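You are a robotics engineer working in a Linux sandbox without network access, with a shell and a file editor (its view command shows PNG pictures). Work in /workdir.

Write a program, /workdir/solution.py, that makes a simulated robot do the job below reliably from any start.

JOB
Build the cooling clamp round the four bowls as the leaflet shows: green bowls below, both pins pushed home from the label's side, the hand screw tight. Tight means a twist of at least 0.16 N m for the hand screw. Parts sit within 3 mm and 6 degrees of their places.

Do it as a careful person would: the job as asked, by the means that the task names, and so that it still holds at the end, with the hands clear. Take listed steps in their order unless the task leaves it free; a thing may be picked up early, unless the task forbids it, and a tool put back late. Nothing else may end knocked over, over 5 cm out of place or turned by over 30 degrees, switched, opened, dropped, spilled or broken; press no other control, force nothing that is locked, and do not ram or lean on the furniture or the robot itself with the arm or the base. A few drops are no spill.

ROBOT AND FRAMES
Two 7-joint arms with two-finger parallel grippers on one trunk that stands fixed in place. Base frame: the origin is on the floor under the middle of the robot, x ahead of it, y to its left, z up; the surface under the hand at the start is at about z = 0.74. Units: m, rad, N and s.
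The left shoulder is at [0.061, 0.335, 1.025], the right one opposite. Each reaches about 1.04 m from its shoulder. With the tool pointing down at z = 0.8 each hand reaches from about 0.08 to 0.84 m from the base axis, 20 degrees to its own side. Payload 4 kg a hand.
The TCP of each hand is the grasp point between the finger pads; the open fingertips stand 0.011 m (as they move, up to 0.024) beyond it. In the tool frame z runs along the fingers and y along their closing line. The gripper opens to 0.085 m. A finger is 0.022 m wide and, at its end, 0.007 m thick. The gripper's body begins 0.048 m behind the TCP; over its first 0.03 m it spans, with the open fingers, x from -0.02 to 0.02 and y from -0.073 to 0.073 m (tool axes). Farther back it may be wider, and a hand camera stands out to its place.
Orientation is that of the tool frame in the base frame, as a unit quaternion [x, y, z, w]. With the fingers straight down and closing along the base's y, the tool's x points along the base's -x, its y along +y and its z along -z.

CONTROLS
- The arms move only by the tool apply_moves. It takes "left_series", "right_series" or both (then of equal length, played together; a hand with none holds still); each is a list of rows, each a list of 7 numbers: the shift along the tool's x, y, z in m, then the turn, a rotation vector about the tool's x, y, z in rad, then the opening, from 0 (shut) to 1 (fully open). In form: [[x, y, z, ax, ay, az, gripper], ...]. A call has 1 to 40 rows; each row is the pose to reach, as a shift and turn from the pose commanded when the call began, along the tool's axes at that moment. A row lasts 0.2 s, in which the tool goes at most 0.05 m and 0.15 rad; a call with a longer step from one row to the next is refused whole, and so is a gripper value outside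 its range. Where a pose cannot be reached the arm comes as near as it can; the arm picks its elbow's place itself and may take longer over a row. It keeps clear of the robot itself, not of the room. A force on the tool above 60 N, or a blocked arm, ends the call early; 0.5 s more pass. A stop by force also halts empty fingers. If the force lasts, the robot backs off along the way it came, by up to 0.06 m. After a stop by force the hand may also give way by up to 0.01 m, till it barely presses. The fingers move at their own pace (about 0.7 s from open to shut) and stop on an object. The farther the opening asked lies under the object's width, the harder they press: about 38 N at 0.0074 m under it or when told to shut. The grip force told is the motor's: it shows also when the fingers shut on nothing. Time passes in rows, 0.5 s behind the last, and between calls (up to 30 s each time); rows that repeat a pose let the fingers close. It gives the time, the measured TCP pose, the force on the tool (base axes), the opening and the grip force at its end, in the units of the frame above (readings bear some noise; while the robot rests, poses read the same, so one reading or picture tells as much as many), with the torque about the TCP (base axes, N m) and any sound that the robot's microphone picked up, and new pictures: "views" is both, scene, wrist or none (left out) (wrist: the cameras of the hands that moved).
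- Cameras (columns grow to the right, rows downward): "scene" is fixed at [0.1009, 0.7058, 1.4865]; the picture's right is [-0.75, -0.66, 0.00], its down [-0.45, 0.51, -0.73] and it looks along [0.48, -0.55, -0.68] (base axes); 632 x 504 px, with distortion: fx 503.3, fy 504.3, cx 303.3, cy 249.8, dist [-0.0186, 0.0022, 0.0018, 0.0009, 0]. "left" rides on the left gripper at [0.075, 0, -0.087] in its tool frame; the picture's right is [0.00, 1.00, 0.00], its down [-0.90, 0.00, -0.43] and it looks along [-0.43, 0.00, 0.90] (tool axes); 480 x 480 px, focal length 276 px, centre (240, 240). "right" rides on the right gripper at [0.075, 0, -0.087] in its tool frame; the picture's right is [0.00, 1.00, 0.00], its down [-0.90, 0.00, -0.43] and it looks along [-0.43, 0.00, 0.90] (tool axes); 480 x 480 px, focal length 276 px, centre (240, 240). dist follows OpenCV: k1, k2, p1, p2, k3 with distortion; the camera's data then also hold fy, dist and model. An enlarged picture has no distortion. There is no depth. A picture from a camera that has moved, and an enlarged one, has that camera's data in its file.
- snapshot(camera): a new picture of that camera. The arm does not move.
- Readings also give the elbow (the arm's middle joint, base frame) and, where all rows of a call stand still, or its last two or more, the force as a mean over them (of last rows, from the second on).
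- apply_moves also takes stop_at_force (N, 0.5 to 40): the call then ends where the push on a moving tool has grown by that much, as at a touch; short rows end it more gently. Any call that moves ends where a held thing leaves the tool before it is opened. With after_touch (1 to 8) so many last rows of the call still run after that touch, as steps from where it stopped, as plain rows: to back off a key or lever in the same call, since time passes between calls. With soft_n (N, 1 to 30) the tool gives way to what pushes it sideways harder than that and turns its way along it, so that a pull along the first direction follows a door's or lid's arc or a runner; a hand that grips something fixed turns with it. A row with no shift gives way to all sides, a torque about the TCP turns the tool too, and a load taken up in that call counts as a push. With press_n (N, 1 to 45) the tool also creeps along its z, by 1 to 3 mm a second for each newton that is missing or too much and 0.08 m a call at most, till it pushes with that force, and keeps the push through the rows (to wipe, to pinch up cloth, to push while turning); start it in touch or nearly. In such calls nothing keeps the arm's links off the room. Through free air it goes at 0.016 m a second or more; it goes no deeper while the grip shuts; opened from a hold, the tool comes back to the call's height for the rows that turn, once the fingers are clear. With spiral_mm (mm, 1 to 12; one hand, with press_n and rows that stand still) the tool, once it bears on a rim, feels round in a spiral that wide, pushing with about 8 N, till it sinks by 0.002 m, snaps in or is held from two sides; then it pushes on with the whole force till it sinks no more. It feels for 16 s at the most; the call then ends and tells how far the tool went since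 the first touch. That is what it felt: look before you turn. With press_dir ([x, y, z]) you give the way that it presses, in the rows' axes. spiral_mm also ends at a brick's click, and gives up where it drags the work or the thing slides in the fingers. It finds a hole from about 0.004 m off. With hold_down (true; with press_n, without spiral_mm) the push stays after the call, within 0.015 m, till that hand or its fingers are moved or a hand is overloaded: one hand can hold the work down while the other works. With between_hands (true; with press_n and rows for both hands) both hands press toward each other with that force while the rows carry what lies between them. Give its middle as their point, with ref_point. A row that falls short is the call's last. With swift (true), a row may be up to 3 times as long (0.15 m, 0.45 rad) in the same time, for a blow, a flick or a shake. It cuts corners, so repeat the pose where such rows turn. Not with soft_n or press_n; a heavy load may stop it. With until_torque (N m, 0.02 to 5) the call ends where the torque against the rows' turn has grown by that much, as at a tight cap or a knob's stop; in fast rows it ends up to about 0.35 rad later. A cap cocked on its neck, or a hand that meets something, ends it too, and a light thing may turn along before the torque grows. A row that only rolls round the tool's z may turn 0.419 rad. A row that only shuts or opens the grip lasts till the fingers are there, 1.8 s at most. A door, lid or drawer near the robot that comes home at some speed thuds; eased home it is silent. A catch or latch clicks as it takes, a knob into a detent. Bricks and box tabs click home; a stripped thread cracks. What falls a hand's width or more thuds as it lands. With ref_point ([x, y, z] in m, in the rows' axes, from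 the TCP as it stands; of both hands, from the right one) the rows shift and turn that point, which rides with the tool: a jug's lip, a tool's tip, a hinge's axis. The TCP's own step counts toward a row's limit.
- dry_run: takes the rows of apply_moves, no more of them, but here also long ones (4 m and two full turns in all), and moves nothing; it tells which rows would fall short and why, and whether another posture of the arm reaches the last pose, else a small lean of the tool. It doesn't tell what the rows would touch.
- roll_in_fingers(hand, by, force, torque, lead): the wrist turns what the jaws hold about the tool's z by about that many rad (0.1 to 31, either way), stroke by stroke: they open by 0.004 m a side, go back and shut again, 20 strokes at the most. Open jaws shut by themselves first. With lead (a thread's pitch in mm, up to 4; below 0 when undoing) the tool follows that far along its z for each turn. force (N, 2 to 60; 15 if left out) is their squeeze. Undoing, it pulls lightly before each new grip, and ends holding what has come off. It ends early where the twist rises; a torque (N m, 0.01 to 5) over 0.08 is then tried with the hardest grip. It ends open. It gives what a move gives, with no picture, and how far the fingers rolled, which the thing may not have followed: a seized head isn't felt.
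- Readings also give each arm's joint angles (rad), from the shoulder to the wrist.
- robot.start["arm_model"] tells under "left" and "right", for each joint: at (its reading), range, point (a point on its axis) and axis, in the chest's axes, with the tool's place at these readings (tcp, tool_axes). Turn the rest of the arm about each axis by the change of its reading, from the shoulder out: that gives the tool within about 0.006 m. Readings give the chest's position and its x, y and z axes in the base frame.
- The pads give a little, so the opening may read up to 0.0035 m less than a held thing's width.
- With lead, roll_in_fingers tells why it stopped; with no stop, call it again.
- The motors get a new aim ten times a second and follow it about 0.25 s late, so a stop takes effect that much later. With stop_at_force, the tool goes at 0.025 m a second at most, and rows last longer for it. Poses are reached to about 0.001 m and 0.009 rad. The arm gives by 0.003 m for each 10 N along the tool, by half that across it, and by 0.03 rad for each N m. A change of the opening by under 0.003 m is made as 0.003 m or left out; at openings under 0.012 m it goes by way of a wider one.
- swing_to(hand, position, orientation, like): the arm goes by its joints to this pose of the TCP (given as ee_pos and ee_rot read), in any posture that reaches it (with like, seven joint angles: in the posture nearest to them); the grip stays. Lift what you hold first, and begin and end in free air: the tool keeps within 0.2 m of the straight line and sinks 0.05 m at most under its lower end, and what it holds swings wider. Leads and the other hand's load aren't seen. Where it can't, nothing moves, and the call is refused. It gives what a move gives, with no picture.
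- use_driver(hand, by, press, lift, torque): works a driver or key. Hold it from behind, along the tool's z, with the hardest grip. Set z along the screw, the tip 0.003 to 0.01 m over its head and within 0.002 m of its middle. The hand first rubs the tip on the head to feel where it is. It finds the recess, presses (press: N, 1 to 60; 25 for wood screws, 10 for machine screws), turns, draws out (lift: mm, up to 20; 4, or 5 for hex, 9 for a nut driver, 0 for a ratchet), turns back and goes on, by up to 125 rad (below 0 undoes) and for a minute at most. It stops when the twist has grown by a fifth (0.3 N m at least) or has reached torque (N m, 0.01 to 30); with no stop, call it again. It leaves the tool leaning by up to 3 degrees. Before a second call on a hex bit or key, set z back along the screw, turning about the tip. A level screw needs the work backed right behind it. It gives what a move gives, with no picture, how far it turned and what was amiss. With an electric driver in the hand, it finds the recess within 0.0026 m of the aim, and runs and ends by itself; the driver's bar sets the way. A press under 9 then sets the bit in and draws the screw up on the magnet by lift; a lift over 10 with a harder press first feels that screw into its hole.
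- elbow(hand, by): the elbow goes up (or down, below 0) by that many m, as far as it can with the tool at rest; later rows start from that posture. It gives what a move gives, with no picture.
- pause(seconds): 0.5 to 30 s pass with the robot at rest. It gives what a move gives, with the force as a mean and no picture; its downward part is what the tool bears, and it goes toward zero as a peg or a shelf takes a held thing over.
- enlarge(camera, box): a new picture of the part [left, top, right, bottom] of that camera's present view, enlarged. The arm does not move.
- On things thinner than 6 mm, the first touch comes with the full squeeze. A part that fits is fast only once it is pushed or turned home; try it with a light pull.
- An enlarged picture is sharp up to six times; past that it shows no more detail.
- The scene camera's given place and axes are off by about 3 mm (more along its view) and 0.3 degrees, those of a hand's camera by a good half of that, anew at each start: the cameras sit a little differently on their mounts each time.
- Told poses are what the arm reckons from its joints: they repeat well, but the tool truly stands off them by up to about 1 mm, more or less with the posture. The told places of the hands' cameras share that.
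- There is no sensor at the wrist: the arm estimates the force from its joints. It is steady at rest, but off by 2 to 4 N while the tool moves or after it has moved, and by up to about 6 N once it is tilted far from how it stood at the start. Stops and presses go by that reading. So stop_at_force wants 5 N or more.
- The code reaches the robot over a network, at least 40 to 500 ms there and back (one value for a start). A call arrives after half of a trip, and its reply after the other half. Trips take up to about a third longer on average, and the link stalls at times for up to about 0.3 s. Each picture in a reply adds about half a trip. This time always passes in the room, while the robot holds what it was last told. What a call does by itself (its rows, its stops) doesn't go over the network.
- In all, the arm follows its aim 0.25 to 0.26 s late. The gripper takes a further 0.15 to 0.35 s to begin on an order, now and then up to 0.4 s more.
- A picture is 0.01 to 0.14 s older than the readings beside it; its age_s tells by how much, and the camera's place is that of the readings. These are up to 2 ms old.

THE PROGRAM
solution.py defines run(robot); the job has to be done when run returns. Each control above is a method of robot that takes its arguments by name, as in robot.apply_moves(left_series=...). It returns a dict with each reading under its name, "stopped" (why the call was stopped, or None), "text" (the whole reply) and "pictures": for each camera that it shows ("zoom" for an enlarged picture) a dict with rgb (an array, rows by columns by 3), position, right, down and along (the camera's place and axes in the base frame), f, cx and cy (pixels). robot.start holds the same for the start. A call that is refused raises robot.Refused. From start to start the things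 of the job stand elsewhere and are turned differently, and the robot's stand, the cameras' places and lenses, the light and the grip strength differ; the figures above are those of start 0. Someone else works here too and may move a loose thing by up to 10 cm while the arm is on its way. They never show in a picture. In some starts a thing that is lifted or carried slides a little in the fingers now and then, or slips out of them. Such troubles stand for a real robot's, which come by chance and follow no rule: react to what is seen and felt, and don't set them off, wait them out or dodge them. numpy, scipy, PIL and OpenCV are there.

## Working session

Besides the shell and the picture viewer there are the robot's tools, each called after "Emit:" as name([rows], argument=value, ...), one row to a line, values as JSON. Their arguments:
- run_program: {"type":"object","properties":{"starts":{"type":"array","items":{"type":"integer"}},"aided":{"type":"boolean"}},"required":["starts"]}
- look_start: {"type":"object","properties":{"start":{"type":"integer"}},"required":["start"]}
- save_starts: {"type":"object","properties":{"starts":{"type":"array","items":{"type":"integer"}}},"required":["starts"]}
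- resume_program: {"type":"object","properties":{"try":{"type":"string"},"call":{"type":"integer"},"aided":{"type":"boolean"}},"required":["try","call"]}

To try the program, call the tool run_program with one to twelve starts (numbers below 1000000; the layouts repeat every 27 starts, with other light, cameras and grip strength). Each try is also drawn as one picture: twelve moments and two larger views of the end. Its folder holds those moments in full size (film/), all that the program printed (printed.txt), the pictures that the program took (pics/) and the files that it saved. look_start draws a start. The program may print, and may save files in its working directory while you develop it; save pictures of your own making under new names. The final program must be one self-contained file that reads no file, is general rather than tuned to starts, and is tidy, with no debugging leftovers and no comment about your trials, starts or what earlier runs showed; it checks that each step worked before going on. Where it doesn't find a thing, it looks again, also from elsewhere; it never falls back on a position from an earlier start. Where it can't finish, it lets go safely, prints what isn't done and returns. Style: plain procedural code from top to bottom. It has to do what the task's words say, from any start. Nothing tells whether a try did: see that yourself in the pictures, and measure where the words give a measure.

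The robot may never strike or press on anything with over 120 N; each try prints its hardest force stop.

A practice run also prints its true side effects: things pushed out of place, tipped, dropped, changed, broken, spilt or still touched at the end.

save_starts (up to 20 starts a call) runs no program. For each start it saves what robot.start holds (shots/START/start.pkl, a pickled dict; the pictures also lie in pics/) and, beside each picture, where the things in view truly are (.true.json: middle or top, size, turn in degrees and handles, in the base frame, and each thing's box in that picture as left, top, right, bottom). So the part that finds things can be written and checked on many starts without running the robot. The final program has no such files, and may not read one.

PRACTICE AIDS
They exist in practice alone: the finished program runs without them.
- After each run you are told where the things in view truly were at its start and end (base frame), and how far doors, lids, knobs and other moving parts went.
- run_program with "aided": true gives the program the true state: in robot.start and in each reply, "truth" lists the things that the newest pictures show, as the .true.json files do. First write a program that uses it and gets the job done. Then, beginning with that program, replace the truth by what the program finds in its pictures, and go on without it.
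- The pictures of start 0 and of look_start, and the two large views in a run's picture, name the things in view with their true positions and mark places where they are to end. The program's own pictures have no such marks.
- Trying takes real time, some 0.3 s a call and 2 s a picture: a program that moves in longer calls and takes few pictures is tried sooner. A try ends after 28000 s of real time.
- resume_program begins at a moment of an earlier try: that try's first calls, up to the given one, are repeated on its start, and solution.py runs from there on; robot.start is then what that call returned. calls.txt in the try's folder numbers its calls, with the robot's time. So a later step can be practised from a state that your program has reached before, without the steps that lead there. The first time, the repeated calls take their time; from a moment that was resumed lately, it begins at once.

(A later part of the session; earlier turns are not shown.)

```bash
cd /workdir; cat dev/src/d_motion.py dev/src/e_stock.py
```

```text
# ---------------------------------------------------------------- readings and cameras

HANDS = ("left", "right")
SIDE = {"left": 1, "right": -1}


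def other(hand):
    return HANDS[hand == "left"]


def command(name, **arguments):
    try:
        reply = getattr(state["robot"], name)(**arguments)
    except state["robot"].Refused as refusal:
        raise RuntimeError(f"the robot refused a move ({refusal})") from None
    state["reading"].update(reply)
    return reply


def tool_pose(hand):
    reading = state["reading"]
    return frame(reading[hand + "_ee_pos"], Rotation.from_quat(reading[hand + "_ee_rot"]).as_matrix())


def finger_gap(hand):
    return state["reading"][hand + "_finger_gap"]


def force_on(hand):
    return np.array(state["reading"][hand + "_ft_force"])


def hand_view(hand, picture):
    camera, tool = state["camera"][hand], tool_pose(hand)
    view = make_view(picture, camera["grey"], carry(tool, camera["eye"]))
    return behind(view, [carry(tool, points) for points in finger_solids(finger_gap(hand))])


def calibrate_camera(hand, picture):
    """Finds where the camera really sits on the hand from where it sees the open finger pads."""
    tool, grey = tool_pose(hand), grey_level(picture["rgb"])
    view = make_view(picture, grey, picture["position"])
    seen, support = fit([view], pads_outline, tool, freedoms(0.005 * np.eye(3), [0.5 * view["axes"][2]]))
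    shift = tool[:3, 3] - seen[:3, 3] if support > 0.75 else 0
    state["camera"][hand] = {"grey": grey, "f": view["f"], "centre": view["centre"],
                             "eye": carry(np.linalg.inv(tool), view["eye"] + shift),
                             "axes": view["axes"] @ tool[:3, :3]}
    return support > 0.75


def look(hand, points=None, margin=0.01):
    """A new view from the hand's camera, enlarged round the points if any are given."""
    if points is None:
        return hand_view(hand, command("snapshot", camera=hand)["pictures"][hand])
    camera = state["camera"][hand]
    local = carry(np.linalg.inv(tool_pose(hand)), np.vstack(points))
    pixels = project(camera, local).clip(0, 480)
    border = margin * camera["f"] / np.linalg.norm(local - camera["eye"], axis=1).min()
    size = int(np.clip(np.ptp(pixels, axis=0).max() + 2 * border, 80, 480))
    left, top = (int(np.clip(c - size / 2, 0, 480 - size)) for c in (pixels.min(0) + pixels.max(0)) / 2)
    reply = command("enlarge", camera=hand, box=[left, top, left + size, top + size])
    return hand_view(hand, reply["pictures"]["zoom"])


# ---------------------------------------------------------------- moving the arms

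def tool_axes(yaw, pitch=0.0, roll=0.0):
    """Fingers straight down, then rolled, pitched so that they point ahead, and turned by the yaw."""
    return turn(Z, yaw) @ turn(Y, -pitch) @ turn(X, roll) @ np.diag([-1.0, 1.0, -1.0])


def lean_and_yaw(hand, pose):
    """Splits the tool's orientation into a lean and a yaw within the range of that hand's wrist."""
    lean = np.cross(-Z, pose[:3, 2])
    lean *= np.arccos(np.clip(-pose[2, 2], -1, 1)) / (np.linalg.norm(lean) + 1e-9)
    upright = Rotation.from_rotvec(-lean).apply(-pose[:3, 0])
    return lean, wrapped(bearing(upright) - 110 * SIDE[hand]) + 110 * SIDE[hand]


def between(hand, start, end, share):
    (lean_a, yaw_a), (lean_b, yaw_b) = lean_and_yaw(hand, start), lean_and_yaw(hand, end)
    axes = Rotation.from_rotvec(lean_a + share * (lean_b - lean_a)).as_matrix()
    return frame(start[:3, 3] + share * (end[:3, 3] - start[:3, 3]), axes @ tool_axes(yaw_a + share * (yaw_b - yaw_a)))


def line(hand, start, end, step, turn_step=7.0):
    """Poses along the straight way from start to end, without the start."""
    (lean_a, yaw_a), (lean_b, yaw_b) = lean_and_yaw(hand, start), lean_and_yaw(hand, end)
    angle = abs(yaw_b - yaw_a) + np.degrees(np.linalg.norm(lean_b - lean_a))
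    count = 1 + int(max(np.linalg.norm(end[:3, 3] - start[:3, 3]) / step, angle / turn_step))
    return [between(hand, start, end, (i + 1) / count) for i in range(count)]


def rows_for(hand, poses):
    back = np.linalg.inv(tool_pose(hand))
    return [[*move[:3, 3], *Rotation.from_matrix(move[:3, :3]).as_rotvec(), state["opening"][hand]]
            for move in (back @ pose for pose in poses)]


def glide(hand, *poses, step=0.035, **options):
    """Moves in straight lines through the poses. Gives the reason if the robot stopped on the way."""
    path = [tool_pose(hand)]
    for pose in poses:
        path += line(hand, path[-1], pose, step)
    size = 24 if step > 0.01 else 36
    for first in range(1, len(path), size):
        stretch = path[first:first + size]
        stretch = (line(hand, tool_pose(hand), stretch[0], max(step, 0.02)) + stretch[1:])[:39]
        rows = rows_for(hand, stretch + stretch[-1:])
        stopped = command("apply_moves", **{hand + "_series": rows}, **options)["stopped"]
        if stopped:
            return stopped
    return None


def is_at(hand, pose, distance, degrees):
    miss = np.linalg.inv(tool_pose(hand)) @ pose
    return np.linalg.norm(miss[:3, 3]) < distance and np.degrees(Rotation.from_matrix(miss[:3, :3]).magnitude()) < degrees


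def settle(hand, pose):
    """Goes to a pose nearby, and corrects once more if the arm ends up beside it."""
    for _ in range(2):
        glide(hand, pose, step=0.012)
        check_load(hand)
        if is_at(hand, pose, 0.0006, 0.35):
            break


def raised(pose, height):
    return frame(height * Z) @ pose


def set_gap(hand, gap):
    state["opening"][hand] = float(np.clip(gap / 0.085, 0, 1))
    command("apply_moves", **{hand + "_series": [[0.0] * 6 + [state["opening"][hand]]] * 4})


def from_shoulder(hand, pose):
    """The vector from the shoulder to the middle of the wrist."""
    return carry(pose, (0, 0, -0.3095)) - state["shoulder"][hand]


def strain(hand, pose):
    """A cost that grows toward the ends of the arm's reach and of the wrist's turn; infinite beyond them."""
    arm = from_shoulder(hand, pose)
    length = np.linalg.norm(arm)
    yaw = SIDE[hand] * (lean_and_yaw(hand, pose)[1] - np.clip(bearing(arm), -50, 50))
    if not 0.275 < length < 0.728 or not -35 < yaw < 270:
        return np.inf
    return max(0, length - 0.66) / 0.03 + max(0, 0.36 - length) / 0.04 + max(0, -10 - yaw) / 15


def within_reach(hand, pose):
    """The pose, shifted as little as needed to lie well inside the arm's reach."""
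    arm = from_shoulder(hand, pose)
    near, far = (np.sqrt(max(length ** 2 - arm[2] ** 2, 0)) for length in (0.31, 0.725))
    return frame((np.clip(flat(arm), near, far) - flat(arm)) * unit(arm * [1, 1, 0])) @ pose


# ---------------------------------------------------------------- keeping clear of things

CELL, CORNER = 0.002, np.array([0.1, -0.75])


def built_solids(kinds):
    return [points for kind, place in state["built"] if kind in kinds for points in solids_of(kind, state["base"] @ place)]


def obstacles(without=None):
    """The solids of everything known on the table, but for one loose thing and the bowls that a former sits in."""
    if state["base"] is None:
        return []
    kinds = [kind for kind in SOLIDS if not ("bowl" in kind and without and without["kind"] == "former")]
    loose = [solid for thing in state["things"] if thing is not without
             for solid in solids_of(thing["kind"], thing["pose"])]
    return state["surroundings"] + solids_of("base", state["base"]) + built_solids(kinds) + loose


def behind_obstacles(view, without=None):
    """The view with the obstacles in its cover, other than the flat ones that parts may lie on."""
    return behind(view, [solid for solid in obstacles(without) if solid[:, 2].max() > state["board"] + 0.012])


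def clearance(walls, points):
    """How far the points stay from the walls, up to 0.012 m; below zero where they enter one."""
    least, first, last = 0.012, points.min(0, initial=9), points.max(0, initial=-9)
    for low, high, faces in walls:
        if np.all((last > low - 0.012) & (first < high + 0.012)):
            near = points[np.all((points > low - 0.012) & (points < high + 0.012), axis=1)]
            least = (near @ faces[:, :3].T + faces[:, 3]).max(1).min(initial=least)
    return least


def depth_in(heights, points):
    """How far the lowest of the points lies under the height map."""
    return np.max(nearest(heights, (points[:, :2] - CORNER) / CELL) - points[:, 2])


def surface_points(solid):
    """Points all over a solid, a few millimetres apart."""
    steps = [np.linspace(low, high, 2 + int((high - low) / 0.007)) for low, high in zip(solid.min(0), solid.max(0))]
    grid, faces = np.array(np.meshgrid(*steps)).reshape(3, -1).T, faces_of(solid)
    heights = grid @ faces[:, :3].T + faces[:, 3]
    moved = grid - heights.max(1, keepdims=True) * faces[heights.argmax(1), :3]
    return np.vstack([solid, moved[np.abs(heights.max(1) + 0.0025) < 0.0026]])


def hand_points(gap, load=()):
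    """Points all over the hand and the solids that it carries, in the tool's frame."""
    return np.vstack([surface_points(solid) for solid in hand_solids(gap) + list(load)])


def wrist_bent_back(hand):
    return state["reading"][hand + "_joint angles"][5] < 0


def untangle(hand):
    """Goes up into free air and swings the arm back into its usual posture."""
    here, height = tool_pose(hand), state["board"] + 0.27
    glide(hand, within_reach(hand, raised(here, max(0.01, height - here[2, 3]))))
    goal = within_reach(hand, frame((0.48, here[1, 3], height + 0.03), tool_axes(60 * SIDE[hand])))
    with contextlib.suppress(RuntimeError):
        command("swing_to", hand=hand, position=list(goal[:3, 3]), like=state["posture"][hand],
                orientation=list(Rotation.from_matrix(goal[:3, :3]).as_quat()))


def best_option(options, gap, solids, approach=0.0, rise=0.06):
    """Picks from (cost, hand, tool pose) one that the arm reaches with room all round the hand.

    The hand also needs room to come along its fingers by `approach`, and to go straight up by `rise`.
    Heights count four times, as a few millimetres are room enough over a top.
    """
    table = block((0, -1, 0), (1.2, 1, state["board"] - 0.012))
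    solids = [(solid - 0.003 * Z) * [1, 1, 4] for solid in solids + [table]]
    walls = [(solid.min(0), solid.max(0), faces_of(solid)) for solid in solids]
    top = max(solid[:, 2].max() for solid in solids) + 0.012
    points, shares = hand_points(gap), np.linspace(0, 1, 4)[:, None]
    ranked = []
    for cost, hand, pose in options:
        cost += max(strain(hand, pose), strain(hand, raised(pose @ frame(-approach * Z), 0.02)))
        if np.isfinite(cost):
            shifts = np.unique(np.vstack([-approach * shares * pose[:3, 2], rise * shares * Z]), axis=0)
            swept = (carry(pose, points) + shifts[:, None]).reshape(-1, 3) * [1, 1, 4]
            room = clearance(walls, swept[swept[:, 2] < top])
            cost += np.interp(room, (-0.001, 0.002, 0.004, 0.008, 0.012), (12, 7, 4, 1.2, 0))
            if room > -0.001:
                ranked.append((cost + state["whim"] * state["dice"].random(), hand, pose))
    for _, hand, pose in sorted(ranked, key=lambda option: option[0])[:8]:
        if not state["load"][other(hand)]:
            park(other(hand), pose)
        way = [within_reach(hand, raised(p, 0.06)) for p in line(hand, tool_pose(hand), pose, 0.15, 40)] + [pose]
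        if "short" not in command("dry_run", **{hand + "_series": rows_for(hand, way)})["text"]:
            return hand, pose
    raise RuntimeError("no hand gets there")


def free_heights():
    """A map of how high the hand has to be over each spot to pass well clear of everything."""
    heights = np.full((850, 500), state["board"] + 0.02, np.float32)
    for solid in obstacles():
        spots = pixels_inside(heights.shape, (solid[:, :2] - CORNER) / CELL)
        heights[spots] = np.maximum(heights[spots], solid[:, 2].max())
    return cv2.dilate(heights, cv2.getStructuringElement(cv2.MORPH_ELLIPSE, (19, 19))) + 0.012


def solids_of_hand(hand):
    return [carry(tool_pose(hand), solid) for solid in hand_solids(finger_gap(hand))]


def loaded_hand_points(hand):
    load = state["load"][hand]
    return hand_points(max(finger_gap(hand), 0.085 * state["opening"][hand]),
                       solids_of(load["kind"], load["pose"]) if load else ())


def with_room(hand, pose):
    """The pose, raised as far as needed to be well clear of everything."""
    return raised(pose, max(0, depth_in(free_heights(), carry(pose, loaded_hand_points(hand))) - 0.006))


def travel(hand, goal):
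    """Goes up as far as the things on the way need, across, and down to the goal."""
    for attempt in range(2):
        if attempt or wrist_bent_back(hand) and goal[2, 2] < -0.85:
            untangle(hand)
        points, heights, start = loaded_hand_points(hand), free_heights(), tool_pose(hand)
        way = [start] + [within_reach(hand, pose) for pose in line(hand, start, goal, 0.012, 3)[:-1]] + [goal]
        needed = np.array([pose[2, 3] + depth_in(heights, carry(pose, points)) for pose in way])
        cruise = np.minimum(np.maximum.accumulate(needed), np.maximum.accumulate(needed[::-1])[::-1])
        cruise = cv2.dilate(cruise[None], np.ones((1, 7)))[0]
        way = [within_reach(hand, raised(pose, max(0, height - pose[2, 3]))) for pose, height in zip(way, cruise)]
        glide(hand, *way[:-1:2], way[-1], goal, step=0.026 if state["load"][hand] else 0.035)
        check_load(hand)
        if is_at(hand, goal, 0.012, 5):
            return
    raise RuntimeError(f"the {hand} hand did not get where it was sent")


def park(hand, wanted=None):
    """Takes the hand up and to its own side, away from the base and from the pose wanted for the other hand."""
    side = SIDE[hand]
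    border = 0.0 if state["base"] is None else side * state["base"][1, 3]
    if wanted is not None:
        border = max(border, *(side * carry(wanted, [0 * Z, -0.3 * Z])[:, 1] + 0.02))
    if side * tool_pose(hand)[1, 3] < border + 0.25 or tool_pose(hand)[2, 3] < state["board"] + 0.2:
        travel(hand, within_reach(hand, frame((0.52, side * (border + 0.38), state["board"] + 0.28), tool_axes(45 * side))))


# ---------------------------------------------------------------- keeping track of the loose parts
# A thing is a part that is not built in: its kind, its pose and the outline by which it is known.

COUNT = {"rod": 4, "green bowl": 2, "gold bowl": 2, "former": 1, "yoke": 1, "pin": 2, "screw": 1}
GOOD_FIT = 0.7

# How the small parts lie on flat ground: the height of their origin (m) and the lean of their axis (degrees).
LYING = {"rod": (0.005, 90), "pin": (0.0065, 85.6), "screw": (0.022, 63)}


def thing_at(kind, pose):
    return {"kind": kind, "outline": LOOKS[kind][0], "pose": pose}


def spun(heights, axes, first, last, step):
    """Poses at these heights over the board, turned to a range of yaws."""
    return [frame((state["board"] + height) * Z, turn(Z, yaw) @ axes)
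< truncated lines 329-339 >
..., 0, 1, 1))]
    if kind == "yoke":
        return [(outline, spun([0.014], upright, -90, 90, 3)),
                (outline, spun([0.04, 0.07, 0.1, 0.13], upright, -90, 90, 5))]
    if kind == "pin":
        return [(outline, spun([0.014], turn(Y, -90), -24, 25, 12)),
                (outline, spun([0.01, 0.063], turn(Y, -88), 0, 360, 8))]
    if kind == "screw":
        return [(outline, spun([0.046], upright, 0, 60, 15)),
                (fallen_screw_outline, spun([0.022, 0.075], turn(Y, -63), 0, 360, 12))]
    leaning = [pose for height, lean in ((0.032, 16), (0.05, 20), (0.065, 35), (0.085, 25), (0.11, 25))
               for pose in spun([height], turn(Y, lean), 0, 360, 45)]
    return [(outline, spun([0.0325], upright, 0, 1, 1)), (outline, leaning)]


def loose_ways(thing, eye, reach, rough):
    """The ways in which a thing may be off its supposed pose, as judged from this eye."""
    kind, pose = thing["kind"], thing["pose"]
    depth, lean = (1.5 * reach, 7) if "bowl" in kind else (0.7 * reach, 1.5)
    if thing.get("lies flat"):
        depth, lean = 0.0005, 0.3
    elif rough:
        depth, lean = 0.012, 10
    axis = pose[:3, 2]
    if abs(axis[2]) < 0.7:
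        turns = [6 * Z, lean * unit(np.cross(axis, Z))]
    else:
        turns = [lean * X, lean * Y] + {"yoke": [3 * axis], "screw": [10 * axis]}.get(kind, [])
    ways = freedoms([reach * X, reach * Y, depth * unit(pose[:3, 3] - eye)], turns)
    ways[:, :3] += np.cross(ways[:, 3:], pose[:3, 3] - middle_of(kind, pose)) * (kind in ("rod", "pin"))
    return ways


def missing(kind):
    placed = sum(name == kind for name, _ in state["built"])
    return COUNT[kind] - placed - sum(thing["kind"] == kind for thing in state["things"])


def forget(thing):
    state["things"] = [t for t in state["things"] if t is not thing]


def is_new(thing):
    """Whether a find is something else than the leaflet, the label or one of the parts that are known to be there."""
    kind = thing["kind"]
    middle, (near, over) = middle_of(kind, thing["pose"]), (0.03, 0.0022) if "bowl" in kind else (0.01, 0.02)
    loose = [middle - middle_of(kind, t["pose"]) for t in state["things"] if t["kind"] == kind and t is not thing]
    built = [middle - middle_of(kind, state["base"] @ place) for name, place in state["built"] if name == kind]
    leaflet = np.vstack(state["surroundings"][1:])
    return not (any(flat(gap) < near for gap in loose) or any(flat(gap) < 0.01 and gap[2] < over for gap in built)
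                or np.all(((middle > leaflet.min(0) - 0.007) & (middle < leaflet.max(0)))[:2])
                or kind == "rod" and flat(middle - carry(state["base"], LABEL)) < 0.012)


def in_sight(view, thing):
    """The share of a thing's outline that the view can show."""
    pose = thing["pose"]
    points = carry(pose, thing["outline"](carry(np.linalg.inv(pose), view["eye"]))[:, :3])
    return visible(view, points, project(view, points)).mean()


def in_tenon(pin):
    """Whether a pin at this pose has its tip well inside one of the tenons."""
    tip = carry(np.linalg.inv(state["base"]) @ pin, -0.05 * Z)
    return -0.005 < tip[0] < 0.05 and np.hypot(abs(tip[1]) - 0.102, tip[2] - 0.1) < 0.007


def ground_under(points):
    """The height of the plate, the board or the table under each of the points."""
    heights = np.full(len(points), state["board"] - 0.012)
    for solid in (state["surroundings"][0], solids_of("base", state["base"])[0]):
        faces = faces_of(solid)
        over = np.all((points * [1, 1, 0] + solid[:, 2].mean() * Z) @ faces[:, :3].T + faces[:, 3] < -0.002, axis=1)
        heights[over] = solid[:, 2].max()
    return heights


def sunk(kind, pose):
    """How far a part at this pose would reach into the ground."""
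    points = np.vstack(solids_of(kind, pose))
    return max(0, np.max(ground_under(points) - points[:, 2]) - 0.0015)


def guesses(thing, eye, rough):
    """The poses from which to fit a thing.

    A knob's lobes may point elsewhere, a pin may stand out of its tenon, and a fallen part may be propped up.
    """
    kind, pose = thing["kind"], thing["pose"]
    if thing["outline"] is screw_outline:
        return [pose @ frame(0 * Z, turn(Z, angle)) for angle in (0, 20, 40)]
    if kind == "pin" and in_tenon(pose):
        return [pose @ frame(out * Z) for out in np.arange(0, 0.035, 0.008)]
    if rough > 1 and kind in LYING and abs(pose[2, 2]) < 0.85 and not thing.get("lies flat"):
        spot = carry(pose, 0.0375 * Z if kind == "rod" else LOOKS[kind][1])
        sight, across = (eye - spot) / (eye - spot)[2], unit(np.cross(Z, pose[:3, 2]))
        rises = ground_under(spot[None])[0] - spot[2] + np.array([0.007, 0.019, 0.031])
        return [pose] + [frame(spot + rise * sight, turn(Z, yaw) @ turn(across, lean - tilt(pose))) @ frame(-spot) @ pose
                         for yaw in (0, 7, -7) for rise in rises for lean in (90, 70, 110, 50, 130)]
    return [pose]


def measure(views, thing, reach, needed=GOOD_FIT, rough=0):
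    """Fits a thing to the views and takes its pose from them. Gives how well it fits, or 0 if it is not there.

    With `rough` 1 its height and lean are hardly known, and with 2 the fit starts from many of them.
    """
    views, kind = [behind_obstacles(view, thing) for view in views], thing["kind"]
    best, rough = 0.0, rough * (kind != "pin" or not in_tenon(thing["pose"]))
    for pose in guesses(thing, views[0]["eye"], rough):
        if best < 0.9:
            for _ in range(2 if rough else 1):
                ways = loose_ways({**thing, "pose": pose}, views[-1]["eye"], reach, rough)
                pose, support = fit_part(views, kind, pose, ways, thing["outline"])
            merit = support - 20 * sunk(kind, pose) if rough else support
            if (support > needed and merit > best and in_sight(views[-1], {**thing, "pose": pose}) > 0.35
                    and has_body(views[-1], kind, pose)):
                best, thing["pose"] = merit, pose
    return best


def look_at(hand, thing, margin=0.012):
    return look(hand, solids_of(thing["kind"], thing["pose"]), margin)


def go_to_see(hand, thing, distance, slants, yaws=range(-135, 136, 30), spins=(0,), last_eye=None):
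    """Takes the camera to a place from which little of a thing is hidden, other than the last eye's.

    The line of sight has one of the slants and yaws, and the hand is turned about it by one of the spins.
    """
    camera, middle = state["camera"][hand], middle_of(thing["kind"], thing["pose"])
    neighbour = solids_of_hand(other(hand)) if state["load"][other(hand)] else []
    options = []
    for slant, yaw in itertools.product(slants, yaws):
        sight, axes = -turn(Z, yaw) @ turn(Y, -slant) @ Z, tool_axes(yaw, slant - 12)
        eye = middle - distance * sight
        preview = {"eye": eye, "axes": camera["axes"] @ axes.T, "f": camera["f"] / 3, "centre": camera["centre"] / 3,
                   "cover": np.zeros((160, 160), np.float32)}
        cost = 6 * (1 - in_sight(behind(behind_obstacles(preview, thing), neighbour), thing))
        if last_eye is not None:
            cost += 15 * max(0, 0.45 - np.linalg.norm(sight - unit(middle - last_eye)))
        for spin in spins:
            pose = frame(eye, turn(sight, spin) @ axes) @ frame(-camera["eye"])
            turning = abs(lean_and_yaw(hand, pose)[1] - lean_and_yaw(hand, tool_pose(hand))[1])
            options.append((cost + turning / 90 + max(0, 140 - tilt(pose)) / 10, hand, pose))
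    state["opening"][hand] = 1.0
    travel(hand, best_option(options, 0.085, obstacles() + neighbour)[1])


def lookalikes(thing, eye):
    """Poses that one view cannot tell from the thing's, each with whether the thing lies flat in it."""
    kind, pose = thing["kind"], thing["pose"]
    middle, axis = middle_of(kind, pose), pose[:3, 2]
    if "bowl" in kind:
        sight = pose[:3, 3] - eye
        radius = 0.0656 * unit(sight - (sight @ axis) * axis)
        mirrored = frame(eye, turn(unit(unit(sight + radius) + unit(sight - radius)), 180)) @ frame(-eye) @ pose
        return [(pose, False), (mirrored, False), (frame(pose[:3, 3]), False)]
    if kind not in LYING or abs(axis[2]) > 0.85:
        return [(pose, False)]
    height, lean = LYING[kind]
    lying = frame(0 * Z, turn(Z, bearing(axis)) @ turn(Y, lean))
    lying[:3, 3] = middle - middle_of(kind, lying)
    sight = (middle - eye) / (middle - eye)[2]
    ground = ground_under((middle + (state["board"] - middle[2]) * sight)[None])[0]
    return [(frame((ground + height - lying[2, 3]) * sight) @ lying, True), (pose, False)]


def survey(hand, thing):
    """Measures a thing that may lie anyhow, from two sides. Tells whether it is there."""
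    views = []
    for hand in (hand, hand, other(hand), other(hand)):
        if len(views) < 2:
            with contextlib.suppress(RuntimeError):
                go_to_see(hand, thing, 0.26, (0, 15, 28), last_eye=views[0]["eye"] if views else None)
                views.append(look_at(hand, thing, 0.03))
                if len(views) == 1 and not measure(views, thing, 0.005, GOOD_FIT - 0.12, rough=2):
                    return False
    fits = []
    for pose, lies_flat in lookalikes(thing, views[0]["eye"]) if len(views) == 2 else ():
        thing.update({"pose": pose, "lies flat": lies_flat})
        if merit := measure(views, thing, 0.004, GOOD_FIT - 0.04, rough=2):
            pose = raised(thing["pose"], sunk(thing["kind"], thing["pose"]))
            fits.append((merit + 0.08 * lies_flat, {**thing, "pose": pose}))
    thing.update(max(fits, key=lambda fit: fit[0], default=(0, {}))[1])
    return bool(fits)


def take_stock(hand, kinds, fallen=False):
    """Forgets the things that have left their places in the hand's view, and looks there for missing ones."""
    view, kinds, news = look(hand), list(kinds), []
    for thing in list(state["things"]):
        pose = thing["pose"]
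        if in_sight(behind_obstacles(view, thing), thing) > 0.8:
            if measure([view], thing, 0.003):
                thing["pose"] = pose
            elif not measure([look_at(hand, thing)], thing, 0.004):
                forget(thing)
                kinds.append(thing["kind"])
    for kind in (kind for kind in COUNT if kind in kinds):
        rough = fallen or "bowl" in kind
        for outline, rests in resting_ways(kind)[:1 + rough]:
            for score, pose in scan(behind_obstacles(view), kind, outline, rests) if missing(kind) else ():
                thing = {"kind": kind, "outline": outline, "pose": pose}
                if (missing(kind) and score > 0.4 and measure([view], thing, 0.004, GOOD_FIT - 0.12, rough)
                        and is_new(thing) and measure([look_at(hand, thing)], thing, 0.003, rough=2 * rough) and is_new(thing)):
                    state["things"].append(thing)
                    news.append(thing)
    return view, news


def lookouts():
    """Hands and poses from which the cameras, between them, see the whole work area."""
    middle = np.array([0.55, 0.08, state["board"] + 0.3])
    if state["base"] is not None:
        middle[:2] = state["base"][:2, 3] + 0.01 * state["whim"] * state["dice"].uniform(-1, 1, 2)
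    stands = [("right", 0.05, -0.27), ("left", 0.02, 0.0), ("left", 0.05, 0.34), ("left", 0.05, 0.47),
              ("right", 0.05, -0.41), ("right", 0.02, -0.17), ("left", 0.02, 0.2), ("right", 0.02, -0.02),
              ("right", -0.1, -0.28), ("right", -0.1, -0.08), ("left", -0.1, 0.1), ("left", -0.1, 0.38),
              ("right", 0.14, -0.12), ("left", 0.14, 0.14)]
    return [(hand, within_reach(hand, frame(middle + (x, y, 0), tool_axes(90 * SIDE[hand])))) for hand, x, y in stands]


def go_to_lookout(hand, pose):
    park(other(hand), pose)
    state["opening"][hand] = 1.0
    travel(hand, pose)


def search(kind, place):
    """A loose part of this kind: one that was just lost if it turns up, else the nearest to the base, or None.

    A lost part is also looked for at its place, as it may have fallen into it.
    """
    lost, place = state["lost"].pop(kind, None), state["base"] @ place
    known = [thing["pose"][:3, 3] for thing in state["things"] if thing["kind"] == kind]
    spot = lost if lost is not None else min(known, key=lambda p: flat(p - state["base"][:3, 3]), default=place[:3, 3])
    stands = sorted(lookouts(), key=lambda s: flat((s[1][:3, 3] - spot) * [0.5, 1, 0] - 0.03 * SIDE[s[0]] * Y))
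    for number, (hand, pose) in enumerate(stands):
        go_to_lookout(hand, pose)
        view, news = take_stock(hand, [kind], fallen=True)
        if lost is not None and missing(kind) and number in ((0, 4) if flat(lost - place[:3, 3]) < 0.06 else (4,)):
            news.append(thing_at(kind, place))
            state["things"].append(news[-1])
        found = []
        for thing in news:
            if not (survey(hand, thing) and is_new(thing)):
                forget(thing)
            elif thing["kind"] == kind:
                found.append(thing)
        if found:
            return found[0]
        if lost is None or number > 3 or not missing(kind):
            things = [thing for thing in state["things"] if thing["kind"] == kind and in_sight(view, thing) > 0.7]
            for thing in sorted(things, key=lambda t: flat(t["pose"][:3, 3] - state["base"][:3, 3])):
                if news:
                    go_to_lookout(hand, pose)
                if measure([look_at(hand, thing)], thing, 0.004):
                    return thing
    return None


# ---------------------------------------------------------------- keeping track of the base

def fit_base(view, pose, reach):
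    blocking = solids_of("base", pose)[1:5] + [solid for kind, place in state["built"]
                                               for solid in solids_of(kind, pose @ place)]
    ways = freedoms([reach * X, reach * Y, 0.3 * reach * Z], [400 * reach * Z])
    return fit_part([behind(view, blocking)], "base", pose, ways)


def find_base(view):
    """Looks for the base anywhere in the view. Tells whether it is there."""
    for _, pose in scan(view, "base", base_outline, spun([0.01], np.eye(3), -45, 46, 3))[:3]:
        pose, support = fit_base(view, pose, 0.005)
        if support > GOOD_FIT and in_sight(view, thing_at("base", pose)) > 0.5:
            state["base"] = pose
            return True
    return False


def search_base():
    stands = lookouts()
    for hand, pose in stands[1:2] + stands[5:] + stands[:5]:
        if not state["load"][hand]:
            go_to_lookout(hand, pose)
            if find_base(look(hand)):
                return
    raise RuntimeError("the base cannot be found")


def update_base(view):
    """Takes the base's pose from the view, and tells whether that shows it about where it was."""
    for reach, needed in ((0.004, GOOD_FIT - 0.1), (0.012, GOOD_FIT)):
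        pose, support = fit_base(view, state["base"], reach)
        if support > needed:
            state["base"] = pose
            return True
    return False
```

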